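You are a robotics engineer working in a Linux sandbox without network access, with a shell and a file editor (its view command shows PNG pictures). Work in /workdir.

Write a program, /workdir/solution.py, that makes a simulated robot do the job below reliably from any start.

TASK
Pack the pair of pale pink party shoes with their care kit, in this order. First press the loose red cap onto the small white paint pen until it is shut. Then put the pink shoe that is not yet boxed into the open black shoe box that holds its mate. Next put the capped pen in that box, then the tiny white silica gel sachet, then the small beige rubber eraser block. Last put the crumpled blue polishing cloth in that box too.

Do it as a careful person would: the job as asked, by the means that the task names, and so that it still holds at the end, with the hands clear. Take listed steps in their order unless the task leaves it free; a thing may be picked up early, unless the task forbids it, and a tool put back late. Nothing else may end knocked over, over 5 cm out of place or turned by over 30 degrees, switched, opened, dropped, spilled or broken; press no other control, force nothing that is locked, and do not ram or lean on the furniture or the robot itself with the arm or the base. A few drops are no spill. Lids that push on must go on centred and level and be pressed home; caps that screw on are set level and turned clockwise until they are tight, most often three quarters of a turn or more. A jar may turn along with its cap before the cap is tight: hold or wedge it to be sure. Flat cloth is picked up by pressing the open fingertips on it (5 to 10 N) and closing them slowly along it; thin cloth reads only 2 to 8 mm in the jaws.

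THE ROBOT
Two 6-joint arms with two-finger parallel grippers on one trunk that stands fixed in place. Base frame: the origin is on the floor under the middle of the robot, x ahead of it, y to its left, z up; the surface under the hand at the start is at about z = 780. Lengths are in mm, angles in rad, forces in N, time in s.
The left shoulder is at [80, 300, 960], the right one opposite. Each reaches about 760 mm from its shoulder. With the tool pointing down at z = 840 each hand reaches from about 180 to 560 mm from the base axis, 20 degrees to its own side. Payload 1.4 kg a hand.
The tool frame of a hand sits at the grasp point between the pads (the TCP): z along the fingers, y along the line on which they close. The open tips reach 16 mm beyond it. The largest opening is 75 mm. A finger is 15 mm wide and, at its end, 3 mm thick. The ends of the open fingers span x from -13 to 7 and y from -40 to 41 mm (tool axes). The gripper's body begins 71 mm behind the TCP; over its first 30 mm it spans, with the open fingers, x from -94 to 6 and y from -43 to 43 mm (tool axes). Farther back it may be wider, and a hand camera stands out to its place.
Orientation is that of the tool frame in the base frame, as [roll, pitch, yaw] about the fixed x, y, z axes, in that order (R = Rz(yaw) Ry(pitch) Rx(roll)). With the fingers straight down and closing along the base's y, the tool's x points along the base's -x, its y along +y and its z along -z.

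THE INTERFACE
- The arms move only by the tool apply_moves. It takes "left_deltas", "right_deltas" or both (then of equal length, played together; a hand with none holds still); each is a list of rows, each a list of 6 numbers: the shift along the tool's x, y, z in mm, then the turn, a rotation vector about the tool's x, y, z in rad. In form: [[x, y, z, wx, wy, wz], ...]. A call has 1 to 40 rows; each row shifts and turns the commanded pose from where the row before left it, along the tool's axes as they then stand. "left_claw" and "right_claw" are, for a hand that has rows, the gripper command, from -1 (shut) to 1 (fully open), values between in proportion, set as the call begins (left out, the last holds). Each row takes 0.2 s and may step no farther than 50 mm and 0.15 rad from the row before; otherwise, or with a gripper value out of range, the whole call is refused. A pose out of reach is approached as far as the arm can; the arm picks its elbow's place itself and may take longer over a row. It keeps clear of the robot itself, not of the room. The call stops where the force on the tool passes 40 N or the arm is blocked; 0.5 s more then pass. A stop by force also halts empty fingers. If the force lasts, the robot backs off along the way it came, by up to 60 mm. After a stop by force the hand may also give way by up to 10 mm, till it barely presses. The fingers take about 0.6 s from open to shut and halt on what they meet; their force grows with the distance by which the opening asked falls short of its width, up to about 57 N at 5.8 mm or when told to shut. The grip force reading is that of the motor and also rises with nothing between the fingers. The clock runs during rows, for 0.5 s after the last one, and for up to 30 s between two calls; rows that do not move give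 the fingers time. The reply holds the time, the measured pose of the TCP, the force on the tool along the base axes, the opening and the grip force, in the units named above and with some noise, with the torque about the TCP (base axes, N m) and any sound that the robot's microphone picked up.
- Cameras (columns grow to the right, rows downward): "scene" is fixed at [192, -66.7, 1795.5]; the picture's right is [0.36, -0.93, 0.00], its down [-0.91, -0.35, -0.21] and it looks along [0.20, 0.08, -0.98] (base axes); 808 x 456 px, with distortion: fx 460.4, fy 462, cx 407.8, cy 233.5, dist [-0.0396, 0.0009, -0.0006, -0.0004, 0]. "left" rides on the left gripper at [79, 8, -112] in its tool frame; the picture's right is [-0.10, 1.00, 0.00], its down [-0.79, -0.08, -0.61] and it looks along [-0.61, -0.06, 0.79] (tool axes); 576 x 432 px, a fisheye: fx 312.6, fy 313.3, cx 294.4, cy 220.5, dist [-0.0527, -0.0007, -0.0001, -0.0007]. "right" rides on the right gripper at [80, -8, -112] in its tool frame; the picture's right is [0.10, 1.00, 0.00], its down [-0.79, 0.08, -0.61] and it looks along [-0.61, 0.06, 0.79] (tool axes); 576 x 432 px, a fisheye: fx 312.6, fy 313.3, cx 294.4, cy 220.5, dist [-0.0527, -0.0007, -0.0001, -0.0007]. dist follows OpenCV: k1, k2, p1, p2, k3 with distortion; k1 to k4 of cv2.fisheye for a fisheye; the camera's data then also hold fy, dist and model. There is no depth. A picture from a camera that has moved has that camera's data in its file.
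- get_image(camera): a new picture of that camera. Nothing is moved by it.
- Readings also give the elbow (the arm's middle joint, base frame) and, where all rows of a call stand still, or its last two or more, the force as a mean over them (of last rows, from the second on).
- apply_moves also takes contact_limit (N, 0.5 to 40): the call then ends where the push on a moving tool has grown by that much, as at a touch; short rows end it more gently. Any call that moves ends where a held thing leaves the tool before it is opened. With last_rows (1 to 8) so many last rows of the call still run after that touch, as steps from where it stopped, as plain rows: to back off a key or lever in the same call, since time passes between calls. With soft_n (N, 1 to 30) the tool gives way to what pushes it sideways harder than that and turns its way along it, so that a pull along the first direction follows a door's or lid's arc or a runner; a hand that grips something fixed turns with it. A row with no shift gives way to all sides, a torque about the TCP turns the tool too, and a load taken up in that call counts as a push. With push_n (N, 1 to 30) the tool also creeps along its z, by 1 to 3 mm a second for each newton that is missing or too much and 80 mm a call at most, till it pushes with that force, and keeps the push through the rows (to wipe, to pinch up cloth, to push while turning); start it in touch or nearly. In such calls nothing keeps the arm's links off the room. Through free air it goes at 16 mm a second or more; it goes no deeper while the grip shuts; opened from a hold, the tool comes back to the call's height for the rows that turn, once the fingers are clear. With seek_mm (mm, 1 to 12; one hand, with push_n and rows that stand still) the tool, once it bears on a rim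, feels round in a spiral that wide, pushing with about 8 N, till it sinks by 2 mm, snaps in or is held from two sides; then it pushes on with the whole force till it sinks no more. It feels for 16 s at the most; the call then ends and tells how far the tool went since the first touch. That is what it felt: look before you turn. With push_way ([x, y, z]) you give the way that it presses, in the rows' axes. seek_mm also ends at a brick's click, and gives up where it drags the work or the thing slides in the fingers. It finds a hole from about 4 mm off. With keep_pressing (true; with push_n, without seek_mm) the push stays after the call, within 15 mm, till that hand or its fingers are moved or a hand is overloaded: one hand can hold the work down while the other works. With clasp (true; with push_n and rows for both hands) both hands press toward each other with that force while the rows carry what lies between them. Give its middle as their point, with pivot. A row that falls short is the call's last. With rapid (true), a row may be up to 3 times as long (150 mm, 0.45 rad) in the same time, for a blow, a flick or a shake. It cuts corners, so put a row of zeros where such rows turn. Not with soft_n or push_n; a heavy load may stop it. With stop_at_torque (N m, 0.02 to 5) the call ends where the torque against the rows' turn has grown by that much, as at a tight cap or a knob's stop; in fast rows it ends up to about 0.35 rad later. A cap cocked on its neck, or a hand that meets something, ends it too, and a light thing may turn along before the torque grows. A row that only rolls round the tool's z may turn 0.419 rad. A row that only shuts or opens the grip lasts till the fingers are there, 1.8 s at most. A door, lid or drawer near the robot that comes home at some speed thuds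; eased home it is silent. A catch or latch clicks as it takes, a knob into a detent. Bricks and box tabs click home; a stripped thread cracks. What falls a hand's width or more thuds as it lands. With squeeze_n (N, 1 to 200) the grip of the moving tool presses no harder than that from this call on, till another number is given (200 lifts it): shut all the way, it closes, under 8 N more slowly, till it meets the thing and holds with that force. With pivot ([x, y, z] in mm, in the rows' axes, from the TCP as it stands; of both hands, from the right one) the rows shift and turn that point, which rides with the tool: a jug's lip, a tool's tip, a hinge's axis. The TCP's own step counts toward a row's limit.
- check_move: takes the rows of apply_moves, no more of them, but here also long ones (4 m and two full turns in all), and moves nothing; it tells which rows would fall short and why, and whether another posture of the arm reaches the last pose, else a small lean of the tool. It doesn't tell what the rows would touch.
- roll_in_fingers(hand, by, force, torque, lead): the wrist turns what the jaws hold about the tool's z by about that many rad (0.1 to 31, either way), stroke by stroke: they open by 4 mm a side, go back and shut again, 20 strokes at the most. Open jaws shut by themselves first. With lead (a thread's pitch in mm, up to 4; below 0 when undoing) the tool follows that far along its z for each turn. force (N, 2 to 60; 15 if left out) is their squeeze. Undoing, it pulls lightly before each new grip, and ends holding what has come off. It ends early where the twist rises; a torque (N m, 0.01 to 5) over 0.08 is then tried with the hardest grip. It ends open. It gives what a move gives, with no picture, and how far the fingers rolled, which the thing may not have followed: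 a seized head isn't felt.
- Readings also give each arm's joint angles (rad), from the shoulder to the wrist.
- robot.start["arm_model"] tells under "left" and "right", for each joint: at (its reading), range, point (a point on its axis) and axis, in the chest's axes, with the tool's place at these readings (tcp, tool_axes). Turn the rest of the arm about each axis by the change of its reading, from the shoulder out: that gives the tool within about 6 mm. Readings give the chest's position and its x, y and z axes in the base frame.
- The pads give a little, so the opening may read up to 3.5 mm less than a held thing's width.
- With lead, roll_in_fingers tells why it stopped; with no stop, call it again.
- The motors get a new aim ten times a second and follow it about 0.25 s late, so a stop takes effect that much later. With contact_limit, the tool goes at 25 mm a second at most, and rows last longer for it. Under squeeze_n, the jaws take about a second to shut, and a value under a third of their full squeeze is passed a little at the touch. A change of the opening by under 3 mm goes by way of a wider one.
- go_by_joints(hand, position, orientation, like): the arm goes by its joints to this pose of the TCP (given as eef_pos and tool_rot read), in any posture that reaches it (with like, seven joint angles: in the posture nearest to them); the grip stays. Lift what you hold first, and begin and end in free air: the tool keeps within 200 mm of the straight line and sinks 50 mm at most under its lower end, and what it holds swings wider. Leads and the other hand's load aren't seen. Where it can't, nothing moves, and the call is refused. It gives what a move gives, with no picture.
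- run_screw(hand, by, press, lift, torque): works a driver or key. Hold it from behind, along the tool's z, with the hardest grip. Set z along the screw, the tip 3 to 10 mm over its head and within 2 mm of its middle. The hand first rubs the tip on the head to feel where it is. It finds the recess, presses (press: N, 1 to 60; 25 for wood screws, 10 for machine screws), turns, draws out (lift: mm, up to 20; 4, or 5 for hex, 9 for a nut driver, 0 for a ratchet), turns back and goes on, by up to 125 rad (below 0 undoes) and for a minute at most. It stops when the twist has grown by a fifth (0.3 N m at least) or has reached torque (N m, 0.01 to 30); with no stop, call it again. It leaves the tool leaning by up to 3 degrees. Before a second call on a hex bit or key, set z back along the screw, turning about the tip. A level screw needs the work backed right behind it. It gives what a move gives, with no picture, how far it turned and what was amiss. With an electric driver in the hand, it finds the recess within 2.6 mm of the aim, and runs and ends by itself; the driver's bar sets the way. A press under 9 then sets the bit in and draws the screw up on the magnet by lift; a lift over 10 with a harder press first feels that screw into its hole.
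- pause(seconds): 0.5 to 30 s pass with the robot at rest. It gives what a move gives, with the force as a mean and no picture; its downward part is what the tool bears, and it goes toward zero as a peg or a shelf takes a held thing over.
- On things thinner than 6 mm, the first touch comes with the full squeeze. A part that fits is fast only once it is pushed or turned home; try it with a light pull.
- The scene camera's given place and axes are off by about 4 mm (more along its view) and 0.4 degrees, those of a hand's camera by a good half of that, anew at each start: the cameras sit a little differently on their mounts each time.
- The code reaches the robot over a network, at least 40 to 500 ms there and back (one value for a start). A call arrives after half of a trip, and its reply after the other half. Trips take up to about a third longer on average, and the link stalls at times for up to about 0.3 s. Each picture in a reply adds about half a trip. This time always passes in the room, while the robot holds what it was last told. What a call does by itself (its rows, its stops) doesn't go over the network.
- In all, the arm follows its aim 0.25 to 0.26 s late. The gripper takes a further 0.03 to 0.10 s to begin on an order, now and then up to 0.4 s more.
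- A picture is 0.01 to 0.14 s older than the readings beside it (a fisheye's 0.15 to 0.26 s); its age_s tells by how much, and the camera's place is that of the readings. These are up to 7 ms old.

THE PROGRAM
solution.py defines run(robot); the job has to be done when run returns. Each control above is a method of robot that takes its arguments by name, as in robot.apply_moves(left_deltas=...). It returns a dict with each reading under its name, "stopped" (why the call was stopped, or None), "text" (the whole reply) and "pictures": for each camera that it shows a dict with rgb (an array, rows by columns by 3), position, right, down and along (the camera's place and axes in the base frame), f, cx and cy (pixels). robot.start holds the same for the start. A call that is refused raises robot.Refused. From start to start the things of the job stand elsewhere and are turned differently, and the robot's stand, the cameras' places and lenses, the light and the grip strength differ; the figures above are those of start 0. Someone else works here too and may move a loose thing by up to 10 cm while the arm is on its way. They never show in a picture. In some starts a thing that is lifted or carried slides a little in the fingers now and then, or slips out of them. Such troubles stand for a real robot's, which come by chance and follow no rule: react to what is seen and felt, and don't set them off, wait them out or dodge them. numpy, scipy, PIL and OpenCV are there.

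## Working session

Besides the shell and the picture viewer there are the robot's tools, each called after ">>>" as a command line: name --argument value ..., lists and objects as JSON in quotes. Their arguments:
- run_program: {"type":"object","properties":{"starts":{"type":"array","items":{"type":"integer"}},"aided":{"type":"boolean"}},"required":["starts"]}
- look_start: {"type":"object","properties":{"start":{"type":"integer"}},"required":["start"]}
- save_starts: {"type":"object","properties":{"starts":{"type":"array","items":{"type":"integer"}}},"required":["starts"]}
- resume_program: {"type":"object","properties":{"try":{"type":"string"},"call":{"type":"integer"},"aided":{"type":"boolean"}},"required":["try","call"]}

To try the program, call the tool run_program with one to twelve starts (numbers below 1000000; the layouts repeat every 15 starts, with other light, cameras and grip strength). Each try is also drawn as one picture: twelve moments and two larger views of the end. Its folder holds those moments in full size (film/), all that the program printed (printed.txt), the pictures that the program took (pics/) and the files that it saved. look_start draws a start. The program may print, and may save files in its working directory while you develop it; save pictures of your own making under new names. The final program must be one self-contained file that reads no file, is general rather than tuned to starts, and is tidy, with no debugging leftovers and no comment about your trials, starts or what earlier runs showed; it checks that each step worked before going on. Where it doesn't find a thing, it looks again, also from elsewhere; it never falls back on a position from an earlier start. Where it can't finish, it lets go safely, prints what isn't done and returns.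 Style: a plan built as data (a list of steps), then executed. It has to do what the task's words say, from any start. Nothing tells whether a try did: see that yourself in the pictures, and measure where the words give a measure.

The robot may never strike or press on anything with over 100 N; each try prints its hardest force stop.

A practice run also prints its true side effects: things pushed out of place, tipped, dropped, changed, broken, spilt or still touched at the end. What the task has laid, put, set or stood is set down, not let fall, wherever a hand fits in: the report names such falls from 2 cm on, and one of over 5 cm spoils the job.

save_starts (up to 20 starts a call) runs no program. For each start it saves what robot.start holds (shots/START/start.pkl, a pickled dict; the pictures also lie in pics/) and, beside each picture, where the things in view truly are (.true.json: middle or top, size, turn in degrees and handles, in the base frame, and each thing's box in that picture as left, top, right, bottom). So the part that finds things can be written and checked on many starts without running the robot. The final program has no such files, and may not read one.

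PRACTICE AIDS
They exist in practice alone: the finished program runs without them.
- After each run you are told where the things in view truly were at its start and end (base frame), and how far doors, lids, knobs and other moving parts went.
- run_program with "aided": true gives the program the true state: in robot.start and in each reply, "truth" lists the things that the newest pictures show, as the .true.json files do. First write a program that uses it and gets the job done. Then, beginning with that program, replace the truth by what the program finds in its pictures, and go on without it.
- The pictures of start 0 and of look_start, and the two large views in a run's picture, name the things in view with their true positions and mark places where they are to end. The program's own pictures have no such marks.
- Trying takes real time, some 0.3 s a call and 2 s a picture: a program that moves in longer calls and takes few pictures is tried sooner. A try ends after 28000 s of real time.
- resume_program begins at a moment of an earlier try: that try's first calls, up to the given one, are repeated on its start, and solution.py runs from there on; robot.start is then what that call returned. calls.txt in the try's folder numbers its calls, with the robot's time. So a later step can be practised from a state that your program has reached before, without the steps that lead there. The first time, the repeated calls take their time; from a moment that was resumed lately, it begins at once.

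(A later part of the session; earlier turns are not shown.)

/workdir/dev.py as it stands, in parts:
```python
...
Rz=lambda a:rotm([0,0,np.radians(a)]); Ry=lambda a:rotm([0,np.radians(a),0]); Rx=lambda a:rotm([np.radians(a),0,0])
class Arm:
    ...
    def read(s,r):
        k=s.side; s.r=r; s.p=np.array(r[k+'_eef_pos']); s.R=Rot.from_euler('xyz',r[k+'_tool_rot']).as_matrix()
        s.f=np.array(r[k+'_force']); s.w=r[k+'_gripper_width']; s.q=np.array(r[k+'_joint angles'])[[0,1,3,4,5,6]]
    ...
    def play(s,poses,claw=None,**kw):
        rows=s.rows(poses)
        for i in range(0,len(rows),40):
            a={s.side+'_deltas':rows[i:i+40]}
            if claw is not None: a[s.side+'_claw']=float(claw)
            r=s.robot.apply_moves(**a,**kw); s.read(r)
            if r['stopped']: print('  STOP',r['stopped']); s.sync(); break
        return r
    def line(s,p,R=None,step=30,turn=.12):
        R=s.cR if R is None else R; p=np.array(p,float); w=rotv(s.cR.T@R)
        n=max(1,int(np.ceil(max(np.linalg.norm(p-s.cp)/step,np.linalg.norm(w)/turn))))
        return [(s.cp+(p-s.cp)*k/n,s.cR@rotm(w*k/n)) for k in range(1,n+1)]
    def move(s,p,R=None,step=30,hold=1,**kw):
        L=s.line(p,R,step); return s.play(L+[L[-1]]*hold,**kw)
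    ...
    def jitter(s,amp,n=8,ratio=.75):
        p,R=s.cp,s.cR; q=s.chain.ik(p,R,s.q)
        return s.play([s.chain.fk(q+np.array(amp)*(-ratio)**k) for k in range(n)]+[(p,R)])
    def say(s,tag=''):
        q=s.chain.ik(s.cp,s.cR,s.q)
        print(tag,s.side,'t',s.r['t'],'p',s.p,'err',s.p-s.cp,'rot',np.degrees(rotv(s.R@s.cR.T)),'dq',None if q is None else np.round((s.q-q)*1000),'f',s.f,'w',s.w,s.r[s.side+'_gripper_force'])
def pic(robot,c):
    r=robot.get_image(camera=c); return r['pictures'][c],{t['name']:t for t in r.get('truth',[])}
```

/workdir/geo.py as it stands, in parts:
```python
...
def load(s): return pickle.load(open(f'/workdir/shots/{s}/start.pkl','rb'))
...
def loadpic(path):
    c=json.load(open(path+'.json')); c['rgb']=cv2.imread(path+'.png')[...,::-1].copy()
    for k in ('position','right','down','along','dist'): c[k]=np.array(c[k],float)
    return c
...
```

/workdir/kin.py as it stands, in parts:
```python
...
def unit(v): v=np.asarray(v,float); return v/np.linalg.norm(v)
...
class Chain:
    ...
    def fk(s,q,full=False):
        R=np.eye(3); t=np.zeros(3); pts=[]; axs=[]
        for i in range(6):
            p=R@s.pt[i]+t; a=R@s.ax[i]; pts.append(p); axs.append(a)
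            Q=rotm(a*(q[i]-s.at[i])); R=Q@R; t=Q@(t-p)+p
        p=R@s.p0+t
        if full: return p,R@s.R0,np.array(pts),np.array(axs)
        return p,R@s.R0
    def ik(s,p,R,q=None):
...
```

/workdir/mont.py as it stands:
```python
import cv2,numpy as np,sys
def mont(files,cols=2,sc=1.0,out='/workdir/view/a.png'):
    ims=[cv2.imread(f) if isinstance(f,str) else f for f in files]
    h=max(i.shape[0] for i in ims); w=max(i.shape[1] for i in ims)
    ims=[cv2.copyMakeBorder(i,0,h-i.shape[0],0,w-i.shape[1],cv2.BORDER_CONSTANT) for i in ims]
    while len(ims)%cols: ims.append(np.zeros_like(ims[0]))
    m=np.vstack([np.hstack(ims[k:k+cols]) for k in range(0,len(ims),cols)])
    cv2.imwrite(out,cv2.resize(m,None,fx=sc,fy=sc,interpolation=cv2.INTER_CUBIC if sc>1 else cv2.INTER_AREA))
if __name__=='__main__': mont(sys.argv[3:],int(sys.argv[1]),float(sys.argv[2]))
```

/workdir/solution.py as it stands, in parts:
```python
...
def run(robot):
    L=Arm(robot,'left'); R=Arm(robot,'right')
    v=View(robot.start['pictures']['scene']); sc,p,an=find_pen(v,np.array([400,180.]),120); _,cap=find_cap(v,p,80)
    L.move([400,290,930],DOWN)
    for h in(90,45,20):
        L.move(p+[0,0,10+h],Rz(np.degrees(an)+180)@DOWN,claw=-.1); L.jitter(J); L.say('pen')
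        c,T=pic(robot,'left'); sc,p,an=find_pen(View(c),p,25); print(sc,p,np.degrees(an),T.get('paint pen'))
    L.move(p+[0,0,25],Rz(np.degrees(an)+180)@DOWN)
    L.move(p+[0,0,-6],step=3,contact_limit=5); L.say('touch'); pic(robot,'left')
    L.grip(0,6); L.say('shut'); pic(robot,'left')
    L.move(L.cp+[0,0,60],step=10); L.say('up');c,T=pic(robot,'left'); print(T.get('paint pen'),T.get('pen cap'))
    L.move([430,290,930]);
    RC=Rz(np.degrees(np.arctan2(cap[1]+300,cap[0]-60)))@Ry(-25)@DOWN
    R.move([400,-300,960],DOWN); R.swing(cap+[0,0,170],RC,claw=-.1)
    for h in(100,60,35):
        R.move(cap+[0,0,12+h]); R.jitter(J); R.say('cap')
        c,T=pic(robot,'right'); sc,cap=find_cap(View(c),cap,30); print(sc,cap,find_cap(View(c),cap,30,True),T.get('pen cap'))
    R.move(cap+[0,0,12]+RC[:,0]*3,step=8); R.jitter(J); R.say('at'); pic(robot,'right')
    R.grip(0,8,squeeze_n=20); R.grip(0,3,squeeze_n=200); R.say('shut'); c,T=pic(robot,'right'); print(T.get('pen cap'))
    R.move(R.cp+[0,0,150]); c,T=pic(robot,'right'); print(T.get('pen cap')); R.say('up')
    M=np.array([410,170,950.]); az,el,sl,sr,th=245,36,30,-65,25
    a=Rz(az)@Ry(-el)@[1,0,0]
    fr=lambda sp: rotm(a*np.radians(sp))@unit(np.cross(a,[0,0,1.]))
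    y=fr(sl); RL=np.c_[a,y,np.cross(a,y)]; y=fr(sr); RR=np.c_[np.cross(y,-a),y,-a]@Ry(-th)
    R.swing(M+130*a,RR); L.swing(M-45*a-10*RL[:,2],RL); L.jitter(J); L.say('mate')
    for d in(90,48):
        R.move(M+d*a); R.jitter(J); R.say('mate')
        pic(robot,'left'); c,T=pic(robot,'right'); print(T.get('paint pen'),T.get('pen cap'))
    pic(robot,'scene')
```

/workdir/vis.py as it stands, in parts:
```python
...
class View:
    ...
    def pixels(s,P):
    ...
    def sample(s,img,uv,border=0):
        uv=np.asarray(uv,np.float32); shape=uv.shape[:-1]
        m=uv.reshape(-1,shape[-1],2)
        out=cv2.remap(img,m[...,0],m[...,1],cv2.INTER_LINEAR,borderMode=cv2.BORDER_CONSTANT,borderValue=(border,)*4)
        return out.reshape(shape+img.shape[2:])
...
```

View /workdir/view/a.png

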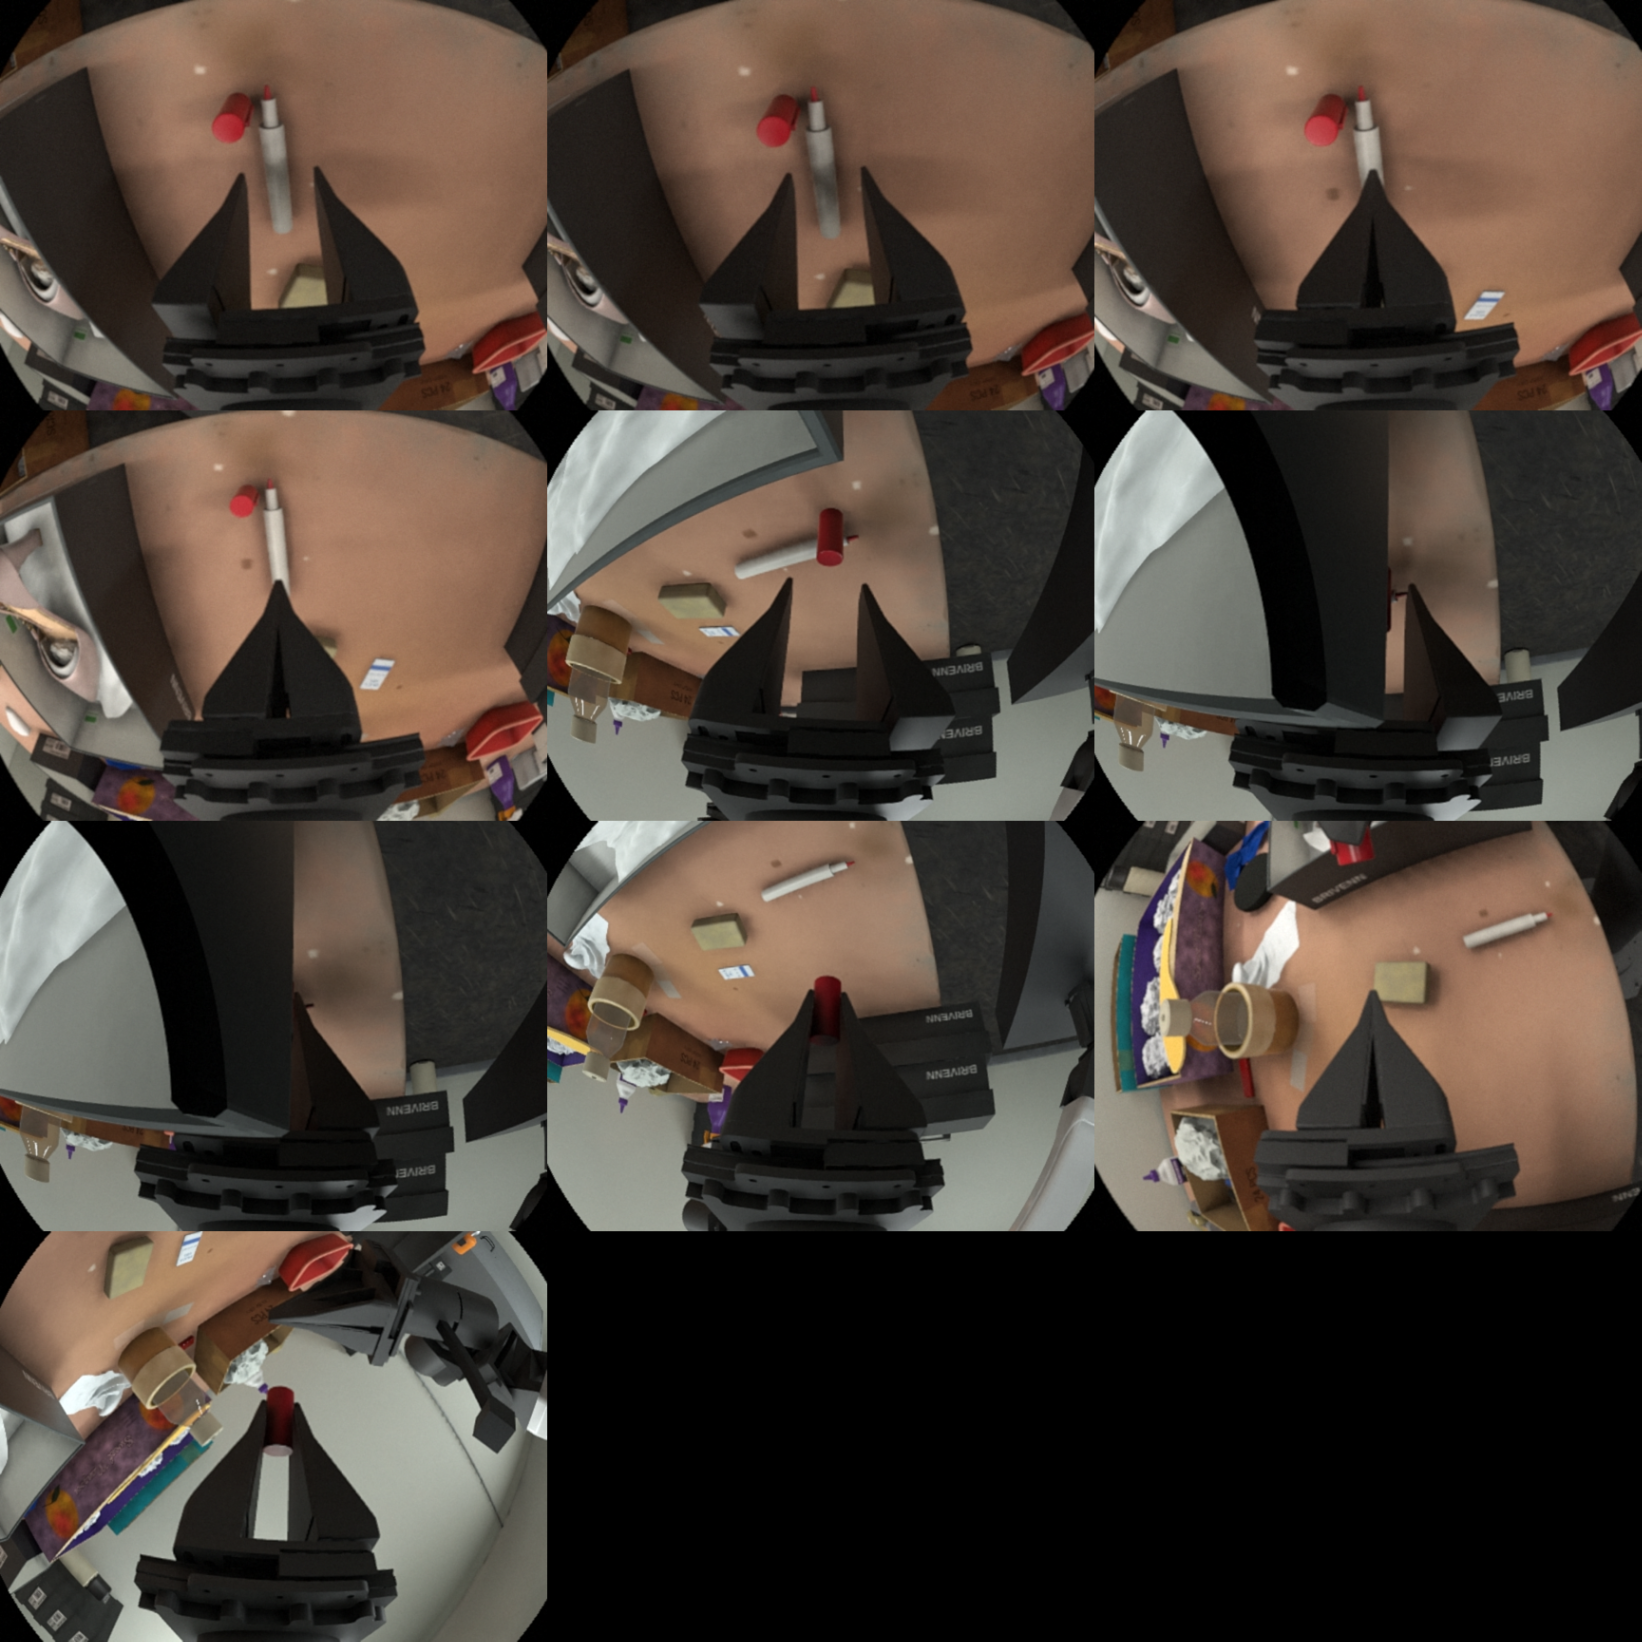

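```bash
cd /workdir; python3 - <<'E'
s=open('solution.py').read()
s=s.replace("for h in(90,45,20):","for h in(90,40):")
s=s.replace("""    L.move(p+[0,0,25],Rz(np.degrees(an)+180)@DOWN)
    L.move(p+[0,0,-6],step=3,contact_limit=5); L.say('touch'); pic(robot,'left')
""","""    L.move(p+[0,0,22],Rz(np.degrees(an)+180)@DOWN); L.jitter(J)
    L.move(p+[0,0,-4],step=4); L.say('touch'); L.move([p[0],p[1],L.p[2]-1]); L.say('rest'); pic(robot,'left')
""")
s=s.replace("RC=Rz(np.degrees(np.arctan2(cap[1]+300,cap[0]-60)))@Ry(-25)@DOWN","RC=Rz(40)@Ry(-25)@DOWN")
s=s.replace("cap+[0,0,170]","cap+[-10,-20,170]").replace("for h in(100,60,35):","for h in(90,35):")
s=s.replace("R.move(R.cp+[0,0,150])","R.move(R.cp+[0,0,40]);R.move(R.cp+[-10,-20,110])")
s=s.replace("for d in(90,48):","for d in(70,40):")
open('solution.py','w').write(s)
E
```

```text
(no output)
```

>>> run_program --starts '[1]' --aided true

```text
start 1: the program ran to its end; ended at 68 s after 46 calls; force stops 0; side effects: touch pen is still touched; touch pen/cap is still touched; picture: runs/007_start1/film.png
truly, at the start (base frame, mm): paint pen middle [345.0, 138.0, 786.0], turned -88.0 degrees; right party shoe middle [365.0, -221.0, 834.0], turned -103.0 degrees; open shoe box top [411.0, -57.0, 783.0], turned -92.0 degrees; silica gel sachet middle [495.0, 233.0, 781.0], turned -103.0 degrees; crepe eraser middle [462.0, 158.0, 788.0], turned -18.0 degrees; polishing cloth middle [700.0, -207.0, 788.0], its own corners [[702.0, -128.0, 803.0], [617.0, -239.0, 781.0], [664.0, -252.0, 791.0], [763.0, -201.0, 799.0]], 94% lying open; shoe brush middle [372.0, -378.0, 796.0], turned 20.0 degrees; hollow toe form middle [417.0, -233.0, 801.0], turned -103.0 degrees; ankle strap middle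 [295.0, -227.0, 841.0]; pink right shoe ankle chain middle [328.0, -181.0, 827.0], turned to 0.0 degrees (shut -70.0, open 70.0); foam half insole middle [503.0, -296.0, 784.0], its own corners [[454.0, -263.0, 784.0], [434.0, -300.0, 784.0], [555.0, -331.0, 784.0], [569.0, -293.0, 784.0]], 100% lying open; worn insole middle [398.0, -413.0, 790.0], its own corners [[316.0, -395.0, 793.0], [298.0, -439.0, 790.0], [489.0, -403.0, 791.0], [494.0, -385.0, 786.0]], 100% lying open; short end of the ankle strap middle [270.0, -186.0, 866.0]; suede brush middle [464.0, -436.0, 790.0], turned 16.0 degrees; pink left shoe ankle chain middle [355.0, -119.0, 831.0], turned to 0.0 degrees (shut -70.0, open 70.0); ankle strap middle [336.0, -109.0, 847.0]
truly, at the end (base frame, mm): paint pen middle [420.0, 201.0, 925.0], turned -67.0 degrees; right party shoe middle [365.0, -221.0, 834.0], turned -103.0 degrees; open shoe box top [411.0, -57.0, 783.0], turned -92.0 degrees; silica gel sachet middle [495.0, 233.0, 781.0], turned -103.0 degrees; crepe eraser middle [462.0, 158.0, 788.0], turned -18.0 degrees; polishing cloth middle [700.0, -207.0, 788.0], its own corners [[702.0, -128.0, 803.0], [617.0, -239.0, 781.0], [664.0, -252.0, 791.0], [763.0, -201.0, 799.0]], 94% lying open; pen cap middle [392.0, 145.0, 975.0], turned -147.0 degrees; bottle cap middle [653.0, 147.0, 936.0], turned -90.0 degrees; short end of the ankle strap middle [306.0, -69.0, 870.0]; screw-cap cleaner bottle middle [653.0, 147.0, 863.0], turned -90.0 degrees; masking tape middle [653.0, 149.0, 840.0], turned -90.0 degrees; shoe box middle [411.0, -57.0, 822.0], turned -92.0 degrees; tissue paper middle [391.0, -53.0, 794.0], its own corners [[277.0, 28.0, 811.0], [274.0, -133.0, 784.0], [537.0, -140.0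, 784.0], [448.0, 25.0, 843.0]], 94% lying open; packing tape middle [653.0, 150.0, 801.0], turned -90.0 degrees; left party shoe middle [403.0, -95.0, 838.0], turned -97.0 degrees; ankle strap middle [336.0, -109.0, 847.0]
truly, parts that move: pink right shoe ankle chain turns from -70 (shut) to 70 (open) degrees: 0 at the start, 0 to 0 on the way, 0 at the end; pink left shoe ankle chain turns from -70 (shut) to 70 (open) degrees: 0 at the start, 0 to 0 on the way, 0 at the end
80.0, 812.0]}
cap right t 32.9 p [306.2 123.2 897.4] err [-1.1  -0.62 -0.6 ] rot [-0.26  0.18  0.05] dq [ 1.  1. -0.  3.  0. -0.] f [ 0.6  1.  -0.6] w 34.0 0.1
0.9544940514708699 [317.89 112.87 796.  ] (np.float64(0.9620960033316331), array([320.36, 114.71, 791.92])) {'name': 'pen cap', 'centre': [310.0, 121.0, 796.0], 'size': [16.0, 14.0, 32.0], 'yaw': -90.0, 'tilt': 0, 'foot_top_z': [780.0, 812.0]}
cap right t 36.6 p [318.8 112.6 845.7] err [ 0.91 -0.27  2.7 ] rot [ 0.2  -0.11 -0.16] dq [-3. -6. -1.  1. -1. -1.] f [1.2 2.2 0.2] w 34.0 0.0
0.9630515389152013 [317.02 116.36 796.  ] (np.float64(0.9724966882970889), array([318.59, 117.94, 793.92])) {'name': 'pen cap', 'centre': [310.0, 121.0, 796.0], 'size': [16.0, 14.0, 32.0], 'yaw': -90.0, 'tilt': 0, 'foot_top_z': [780.0, 812.0]}
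at right t 40.9 p [316.4 113.3 806. ] err [ 1.46 -1.31 -0.73] rot [-0.04 -0.08  0.05] dq [-4.  1. -0. -2.  1. -3.] f [-3.6 -4.8  0.2] w 34.0 0.1
shut right t 45.9 p [315.3 113.9 806.5] err [ 0.36 -0.71 -0.23] rot [-0.19 -0.06  0.23] dq [-1.  1. -3.  4. -1. -5.] f [-1.1 -2.5 -0.6] w 12.8 56.3
{'name': 'pen cap', 'centre': [313.0, 119.0, 797.0], 'size': [16.0, 14.0, 32.0], 'yaw': -96.0, 'tilt': 1, 'foot_top_z': [781.0, 813.0]}
{'name': 'pen cap', 'centre': [302.0, 101.0, 939.0], 'size': [16.0, 14.0, 32.0], 'yaw': -96.0, 'tilt': 1, 'foot_top_z': [923.0, 955.0]}
up right t 48.7 p [305.8  93.3 949.1] err [ 0.86 -1.31 -7.63] rot [-1.06  0.56  0.28] dq [-4. 18. -3.  3. -2. -7.] f [-0.6 -0.8 -1.4] w 12.8 57.3
mate left t 60.3 p [422.4 209.3 928.3] err [-0.61 -0.42 -2.26] rot [ 0.02  0.55 -0.19] dq [ 3.  9. -2.  4.  3. -2.] f [ 1.2  0.6 -0.8] w 11.2 57.1
mate right t 63.9 p [385.6 117.6 990. ] err [-0.47 -1.07 -1.14] rot [-0.2   0.15  0.06] dq [-1.  0.  2.  3. -1. -1.] f [-2.3 -3.8 -1.4] w 12.8 57.5
{'name': 'paint pen', 'centre': [420.0, 201.0, 925.0], 'size': [12.0, 12.0, 91.0], 'yaw': -67.0, 'tilt': 54, 'foot_top_z': [891.0, 959.0]} {'name': 'pen cap', 'centre': [380.0, 124.0, 991.0], 'size': [16.0, 14.0, 32.0], 'yaw': -147.0, 'tilt': 54, 'foot_top_z': [974.0, 1009.0]}
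mate right t 67.5 p [396.9 139.  974. ] err [ 0.58 -1.67  0.49] rot [-0.15  0.05  0.01] dq [-3. -3. -1.  5. -2. -2.] f [-4.6 -6.8 -1.8] w 12.8 56.9
{'name': 'paint pen', 'centre': [420.0, 201.0, 925.0], 'size': [12.0, 12.0, 91.0], 'yaw': -67.0, 'tilt': 54, 'foot_top_z': [891.0, 959.0]} {'name': 'pen cap', 'centre': [392.0, 145.0, 975.0], 'size': [16.0, 14.0, 32.0], 'yaw': -147.0, 'tilt': 54, 'foot_top_z': [957.0, 992.0]}
```

```bash
cd /workdir; cut -c1-260 runs/007_start1/printed.txt | head -9; tail -8 runs/007_start1/calls.txt; ls runs/007_start1/pics/*.png; python3 mont.py 2 1.4 $(ls runs/007_start1/pics/*_{left,right}.png | grep -v /000 | sort | sed -n '4p;8p;13,14p')
```

```text
pen left t 6.2 p [342.5 139.2 885.9] err [-0.3 -0.4 -0.1] rot [-0.04  0.11 -0.08] dq [ 1.  2. -1.  1.  0.  1.] f [ 0.7 -0.1 -0.1] w 34.0 0.0
0.992790162563324 [344.  139.4 786. ] 184.1 {'name': 'paint pen', 'centre': [345.0, 138.0, 786.0], 'size': [12.0, 12.0, 91.0], 'yaw': -88.0, 'tilt': 90, 'foot_top_z': [779.0, 793.0]}
pen left t 10.2 p [342.6 139.9 835.3] err [-1.4  0.5 -0.7] rot [0.19 0.24 0.  ] dq [1. 0. 4. 0. 2. 1.] f [ 0.  -0.2 -0.6] w 34.0 0.1
0.9895952343940735 [345.8 139.8 786. ] 184.1 {'name': 'paint pen', 'centre': [345.0, 138.0, 786.0], 'size': [12.0, 12.0, 91.0], 'yaw': -88.0, 'tilt': 90, 'foot_top_z': [779.0, 793.0]}
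touch left t 16.1 p [348.4 138.8 796. ] err [ 2.6 -1.  14. ] rot [-0.29 -0.42 -0.23] dq [  0. -30. -19.  39.   0.  -3.] f [-0.8  0.2  7.5] w 34.0 0.0
rest left t 17.1 p [348.  138.5 796.5] err [ 2.2 -1.3  1.5] rot [-0.29 -0.42 -0.23] dq [ 0. -3. -6. -1.  0. -3.] f [-0.7 -0.1  0.5] w 34.0 0.0
shut left t 19.2 p [347.3 138.9 797. ] err [ 1.5 -0.9  2. ] rot [-0.08 -0.23 -0.28] dq [ 0. -3. -6.  3.  0. -3.] f [-0.8  0.   0.6] w 11.2 57.4
up left t 21.2 p [343.4 141.3 849.6] err [-2.4  1.5 -5.4] rot [ 0.53  1.07 -0.29] dq [-2. 17.  2.  0.  0. -5.] f [-0.3  0.3 -1.8] w 11.2 57.3
{'name': 'paint pen', 'centre': [340.0, 140.0, 839.0], 'size': [12.0, 12.0, 91.0], 'yaw': -110.0, 'tilt': 88, 'foot_top_z': [831.0, 847.0]} {'name': 'pen cap', 'centre': [310.0, 121.0, 796.0], 'size': [16.0, 14.0, 32.0], 'yaw': -90.0, 'tilt': 0, 'foot_top_z': 
39 63.9 s apply_moves
40 63.9 s get_image
41 64.0 s get_image
42 65.0 s apply_moves
43 67.5 s apply_moves
44 67.5 s get_image
45 67.6 s get_image
46 67.7 s get_image
runs/007_start1/pics/000_left.png
runs/007_start1/pics/000_right.png
runs/007_start1/pics/000_scene.png
runs/007_start1/pics/005_left.png
runs/007_start1/pics/008_left.png
runs/007_start1/pics/015_left.png
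runs/007_start1/pics/017_left.png
runs/007_start1/pics/019_left.png
runs/007_start1/pics/027_right.png
runs/007_start1/pics/031_right.png
runs/007_start1/pics/035_right.png
runs/007_start1/pics/039_right.png
runs/007_start1/pics/042_right.png
runs/007_start1/pics/050_left.png
runs/007_start1/pics/051_right.png
runs/007_start1/pics/055_left.png
runs/007_start1/pics/056_right.png
runs/007_start1/pics/057_scene.png
```

View /workdir/view/a.png

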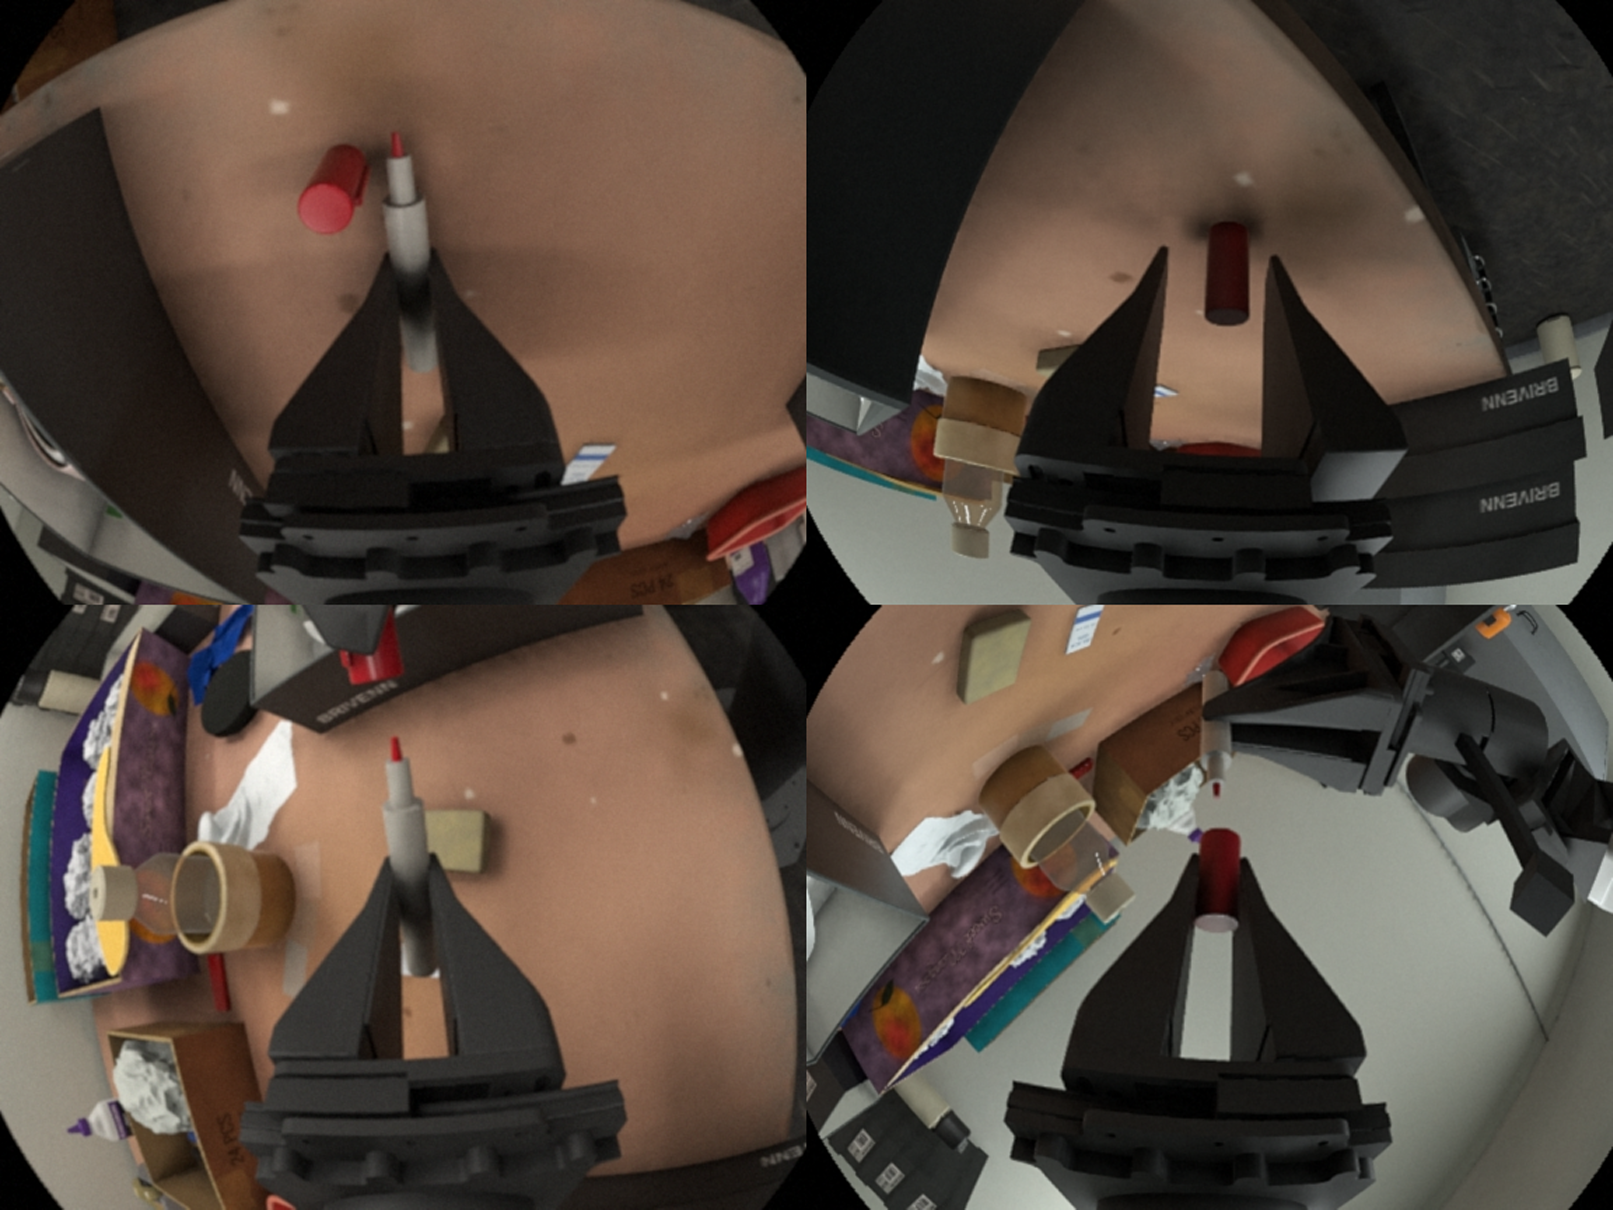

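```bash
cd /workdir; cat >> vis.py <<'E'
def strip(view,img,p,a,s0,s1,half,res=.25):
    n=unit(np.cross(a,p-view.pos)); S=np.arange(s0,s1+.01,res); T=np.arange(-half,half+.01,res)
    P=p+S[:,None,None]*a+T[None,:,None]*n
    return view.sample(img,view.pixels(P)),S,T,n
E
python3 - <<'E'
import sys; sys.path.insert(0,'/workdir')
from geo import *; from vis import *; from mont import mont
from dev import Rz,Ry
ims=[]
def grid(im,S,T):
    im=np.ascontiguousarray(im[...,::-1].clip(0,255).astype(np.uint8))
    for i,s in enumerate(S):
        if abs(s/5-round(s/5))<1e-3: cv2.line(im,(0,i),(12,i),(0,255,0)); cv2.putText(im,str(int(round(s))),(14,i+4),0,.4,(0,255,0))
    for i,s in enumerate(T):
        if abs(s/2-round(s/2))<1e-3: cv2.line(im,(i,0),(i,8+8*(abs(s)<.1)),(0,255,0))
    return im
v=View(loadpic('runs/007_start1/pics/008_left')); a=Rz(184.1)@[1,0,0]
ims.append(grid(*strip(v,v.rgb,np.array([345.8,139.8,786]),a,-55,55,20,.1)[:3]))
a=Rz(245)@Ry(-36)@[1,0,0]; M=np.array([410,170,950.])
for n in('055_left','056_right'):
    v=View(loadpic('runs/007_start1/pics/'+n)); ims.append(grid(*strip(v,v.rgb*1.2,M,a,-95 if 'r' in n else -50,60,20,.14 if 'r' in n else .1)[:3]))
v=View(loadpic('runs/007_start1/pics/031_right')); ims.append(grid(*strip(v,v.rgb*1.5,np.array([317,116.4,796]),np.array([0,0,1.]),-30,30,20,.1)[:3]))
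mont(ims,4,1)
E
```

```text
(no output)
```

View /workdir/view/a.png

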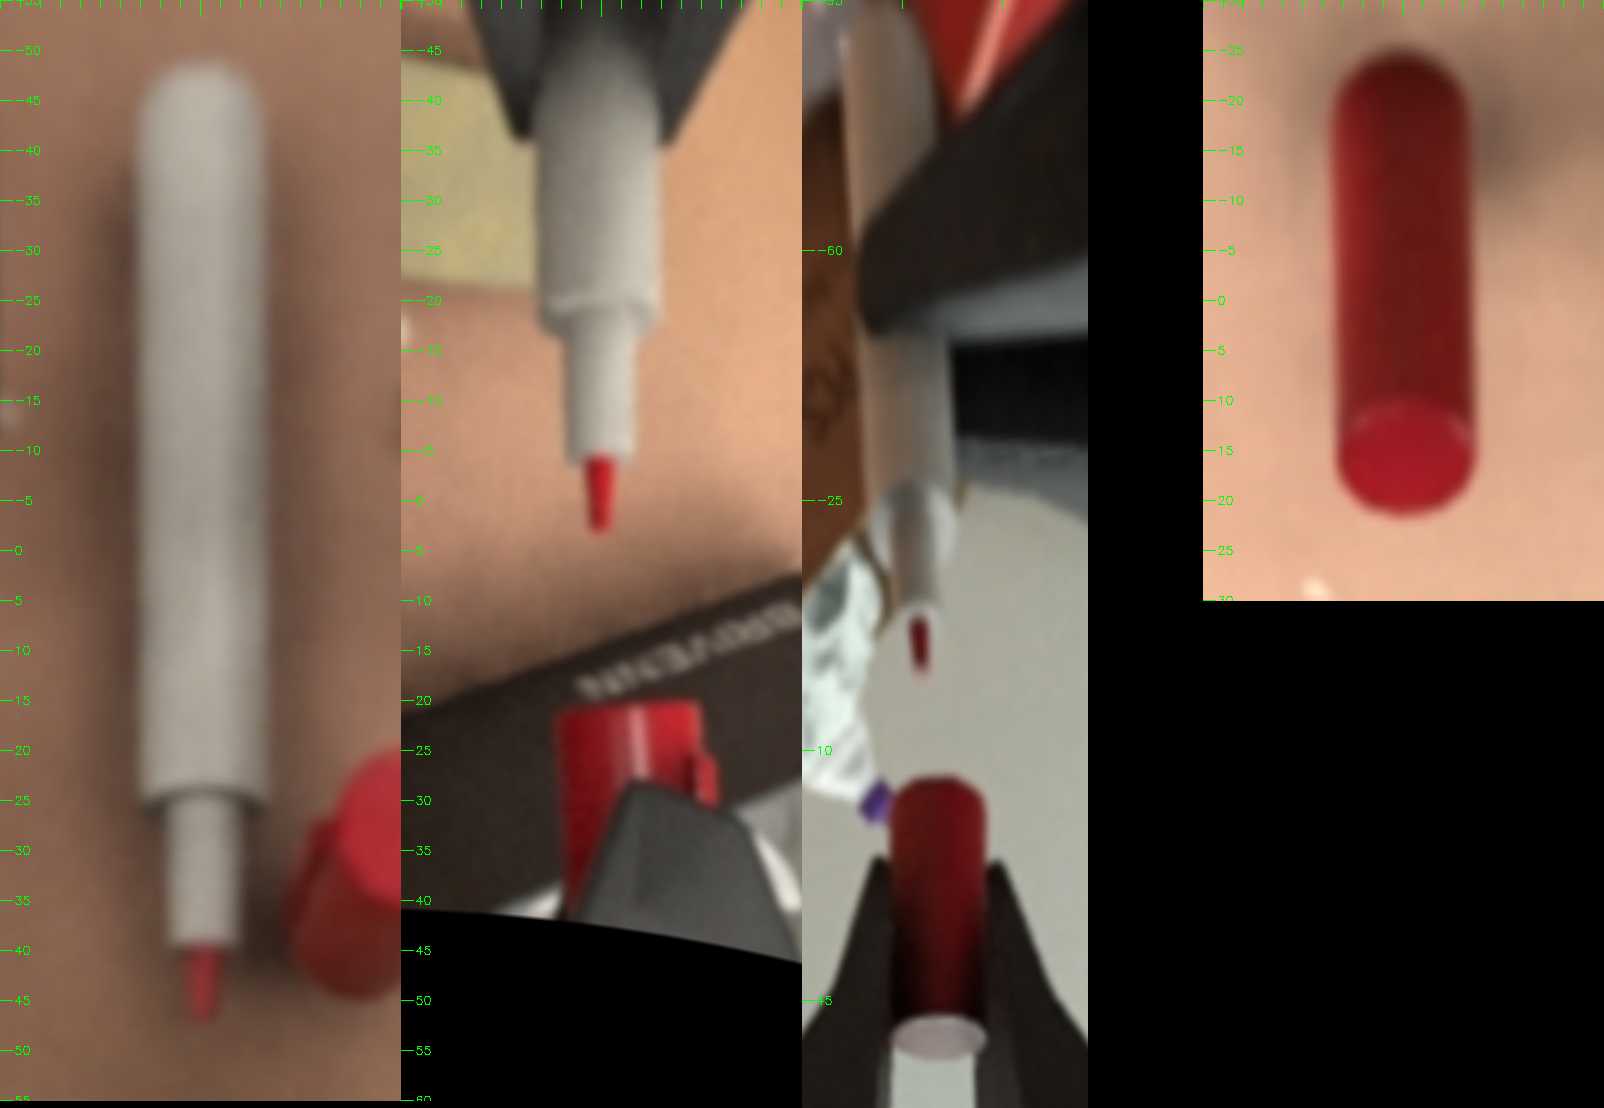

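```bash
cd /workdir; cat >> dev.py <<'E'
def wrench(A):
    p,R,pts,axs=A.chain.fk(A.q,True); J=np.vstack([np.cross(axs,p-pts).T/1000,axs.T])
    return J.T@np.r_[A.f,A.r[A.side+'_moment']]
J6=[.014,.016,.016,.02,.02,.02]
E
cat > solution.py <<'E'
import sys; sys.path.insert(0,'/workdir')
from dev import *; from vis import *
import pickle
def run(robot):
    print(robot.start.keys())
    st=pickle.load(open('/workdir/shots/1/start.pkl','rb')); r=robot.pause(seconds=.5)
    robot.start={**r,'arm_model':st['arm_model']}
    L=Arm(robot,'left'); R=Arm(robot,'right')
    M=np.array([410,170,950.]); az,el,sl,sr,th=245,36,30,-65,25
    a=Rz(az)@Ry(-el)@[1,0,0]
    R0=R.R; p0=R.p
    R.move(p0+30*a)
    # left camera looks into the mouth
    pl,RL=L.p,L.R
    L.move(pl-60*a+45*RL[:,2]); pic(robot,'left')
    L.move(pl-90*a+75*RL[:,2],RL@Ry(25)); L.say('look'); pic(robot,'left')
    L.move(pl-60*a,RL)
    rng=np.random.default_rng(0); D=[]
    for A in (L,R):
        q0=A.chain.ik(A.cp,A.cR,A.q)
        for i in range(14):
            q=q0+rng.uniform(-.05,.05,6); A.play([A.chain.fk(q)]*2); r=robot.pause(seconds=1); A.read(r)
            D.append(np.r_[A.q-q,wrench(A)]); print(A.side,np.round(D[-1][:6]*1000),D[-1][6:])
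    np.save('D.npy',D)
E
```

```text
(no output)
```

>>> resume_program --try "007_start1" --call 46 --aided true

```text
start 1: the program crashed; ended at 85 s after 16 calls; force stops 0; side effects: touch pen is still touched; touch pen/cap is still touched; picture: runs/008_start1/film.png
truly, at the start (base frame, mm): paint pen middle [345.0, 138.0, 786.0], turned -88.0 degrees; right party shoe middle [365.0, -221.0, 834.0], turned -103.0 degrees; open shoe box top [411.0, -57.0, 783.0], turned -92.0 degrees; silica gel sachet middle [495.0, 233.0, 781.0], turned -103.0 degrees; crepe eraser middle [462.0, 158.0, 788.0], turned -18.0 degrees; polishing cloth middle [700.0, -207.0, 788.0], its own corners [[702.0, -128.0, 803.0], [617.0, -239.0, 781.0], [664.0, -252.0, 791.0], [763.0, -201.0, 799.0]], 94% lying open; shoe brush middle [372.0, -378.0, 796.0], turned 20.0 degrees; hollow toe form middle [417.0, -233.0, 801.0], turned -103.0 degrees; ankle strap middle [295.0, -227.0, 841.0]; pink right shoe ankle chain middle [328.0, -181.0, 827.0], turned to 0.0 degrees (shut -70.0, open 70.0); foam half insole middle [503.0, -296.0, 784.0], its own corners [[454.0, -263.0, 784.0], [434.0, -300.0, 784.0], [555.0, -331.0, 784.0], [569.0, -293.0, 784.0]], 100% lying open; worn insole middle [398.0, -413.0, 790.0], its own corners [[316.0, -395.0, 793.0], [298.0, -439.0, 790.0], [489.0, -403.0, 791.0], [494.0, -385.0, 786.0]], 100% lying open; short end of the ankle strap middle [270.0, -186.0, 866.0]; suede brush middle [464.0, -436.0, 790.0], turned 16.0 degrees; pink left shoe ankle chain middle [355.0, -119.0, 831.0], turned to 0.0 degrees (shut -70.0, open 70.0); ankle strap middle [336.0, -109.0, 847.0]
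truly, at the end (base frame, mm): paint pen middle [461.0, 258.0, 904.0], turned -61.0 degrees; right party shoe middle [365.0, -221.0, 834.0], turned -103.0 degrees; open shoe box top [411.0, -57.0, 783.0], turned -92.0 degrees; silica gel sachet middle [495.0, 233.0, 781.0], turned -103.0 degrees; crepe eraser middle [462.0, 158.0, 788.0], turned -18.0 degrees; polishing cloth middle [700.0, -207.0, 788.0], its own corners [[702.0, -128.0, 803.0], [617.0, -239.0, 781.0], [664.0, -252.0, 791.0], [763.0, -201.0, 799.0]], 94% lying open; pen cap middle [382.0, 129.0, 992.0], turned -148.0 degrees; bottle cap middle [653.0, 147.0, 936.0], turned -90.0 degrees; screw-cap cleaner bottle middle [653.0, 147.0, 863.0], turned -90.0 degrees; masking tape middle [653.0, 149.0, 840.0], turned -90.0 degrees; short end of the ankle strap middle [306.0, -69.0, 870.0]; packing tape middle [653.0, 150.0, 801.0], turned -90.0 degrees; shoe box lid middle [332.0, 488.0, 850.0], turned -80.0 degrees; shoe box middle [411.0, -57.0, 822.0], turned -92.0 degrees; shoe box middle [331.0, 501.0, 910.0], turned -75.0 degrees; tissue paper middle [391.0, -53.0, 794.0], its own corners [[277.0, 28.0, 811.0], [274.0, -133.0, 784.0], [537.0, -140.0, 784.0], [448.0, 25.0, 843.0]], 94% lying open
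truly, parts that move: pink right shoe ankle chain turns from -70 (shut) to 70 (open) degrees: 0 at the start, 0 to 0 on the way, 0 at the end; pink left shoe ankle chain turns from -70 (shut) to 70 (open) degrees: 0 at the start, 0 to 0 on the way, 0 at the end; lighter button slides from 0 (shut) to 4 (open) mm: -0 at the start, -0 to -0 on the way, -0 at the end
dict_keys(['stopped', 'text', 't', 'left_eef_pos', 'left_tool_rot', 'left_force', 'left_moment', 'left_gripper_width', 'left_gripper_force', 'left_joint angles', 'left_elbow', 'right_eef_pos', 'right_tool_rot', 'right_force', 'right_moment', 'right_gripper_width', 'right_gripper_force', 'right_joint angles', 'right_elbow', 'chest position', 'chest axes', 'taken', 'truth', 'pictures', 'arm_model'])
look left t 73.0 p [496.  225.6 878.8] err [25.43  0.69 56.01] rot [  2.59 -10.26  -0.58] dq [  12. -134.  -46.  -13.    5.    7.] f [-7.3 -6.2 15.9] w 11.2 56.9
left [-7.  6. 11. -1. -7. -9.] [-0.26  0.69  0.54  0.1   0.29 -0.07]
left [ -3. -24.   9. -18.  -5.  10.] [ 0.05 -0.5  -0.25  0.07 -0.26  0.06]
left [-3. -1. 12. -6. -3.  1.] [-1.1   0.07 -0.73 -0.52  0.28  0.05]
left [  4. -18.  10.  -3.   7.  -0.] [ 0.82 -0.11  0.7   0.49 -0.18 -0.09]
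Traceback (most recent call last):
  File "solution.py", line 22, in run
    q=q0+rng.uniform(-.05,.05,6); A.play([A.chain.fk(q)]*2); r=robot.pause(seconds=1); A.read(r)
                                  ~~~~~~^^^^^^^^^^^^^^^^^^^
  File "/workdir/dev.py", line 23, in play
    r=s.robot.apply_moves(**a,**kw); s.read(r)
Refused: row 1 steps farther than a row can; nothing moved
```

```bash
cd /workdir; ls runs/008_start1/pics; python3 - <<'E'
import cv2,glob
from mont import mont
fs=sorted(glob.glob('runs/008_start1/pics/*left.png'))[-2:]
mont([cv2.imread(f) for f in fs]+[cv2.resize(cv2.imread(f)[:108,220:364],None,fx=4,fy=4,interpolation=cv2.INTER_CUBIC) for f in fs],2,1.3)
E
```

```text
058_scene.json
058_scene.png
062_left.json
062_left.png
065_left.json
065_left.png
```

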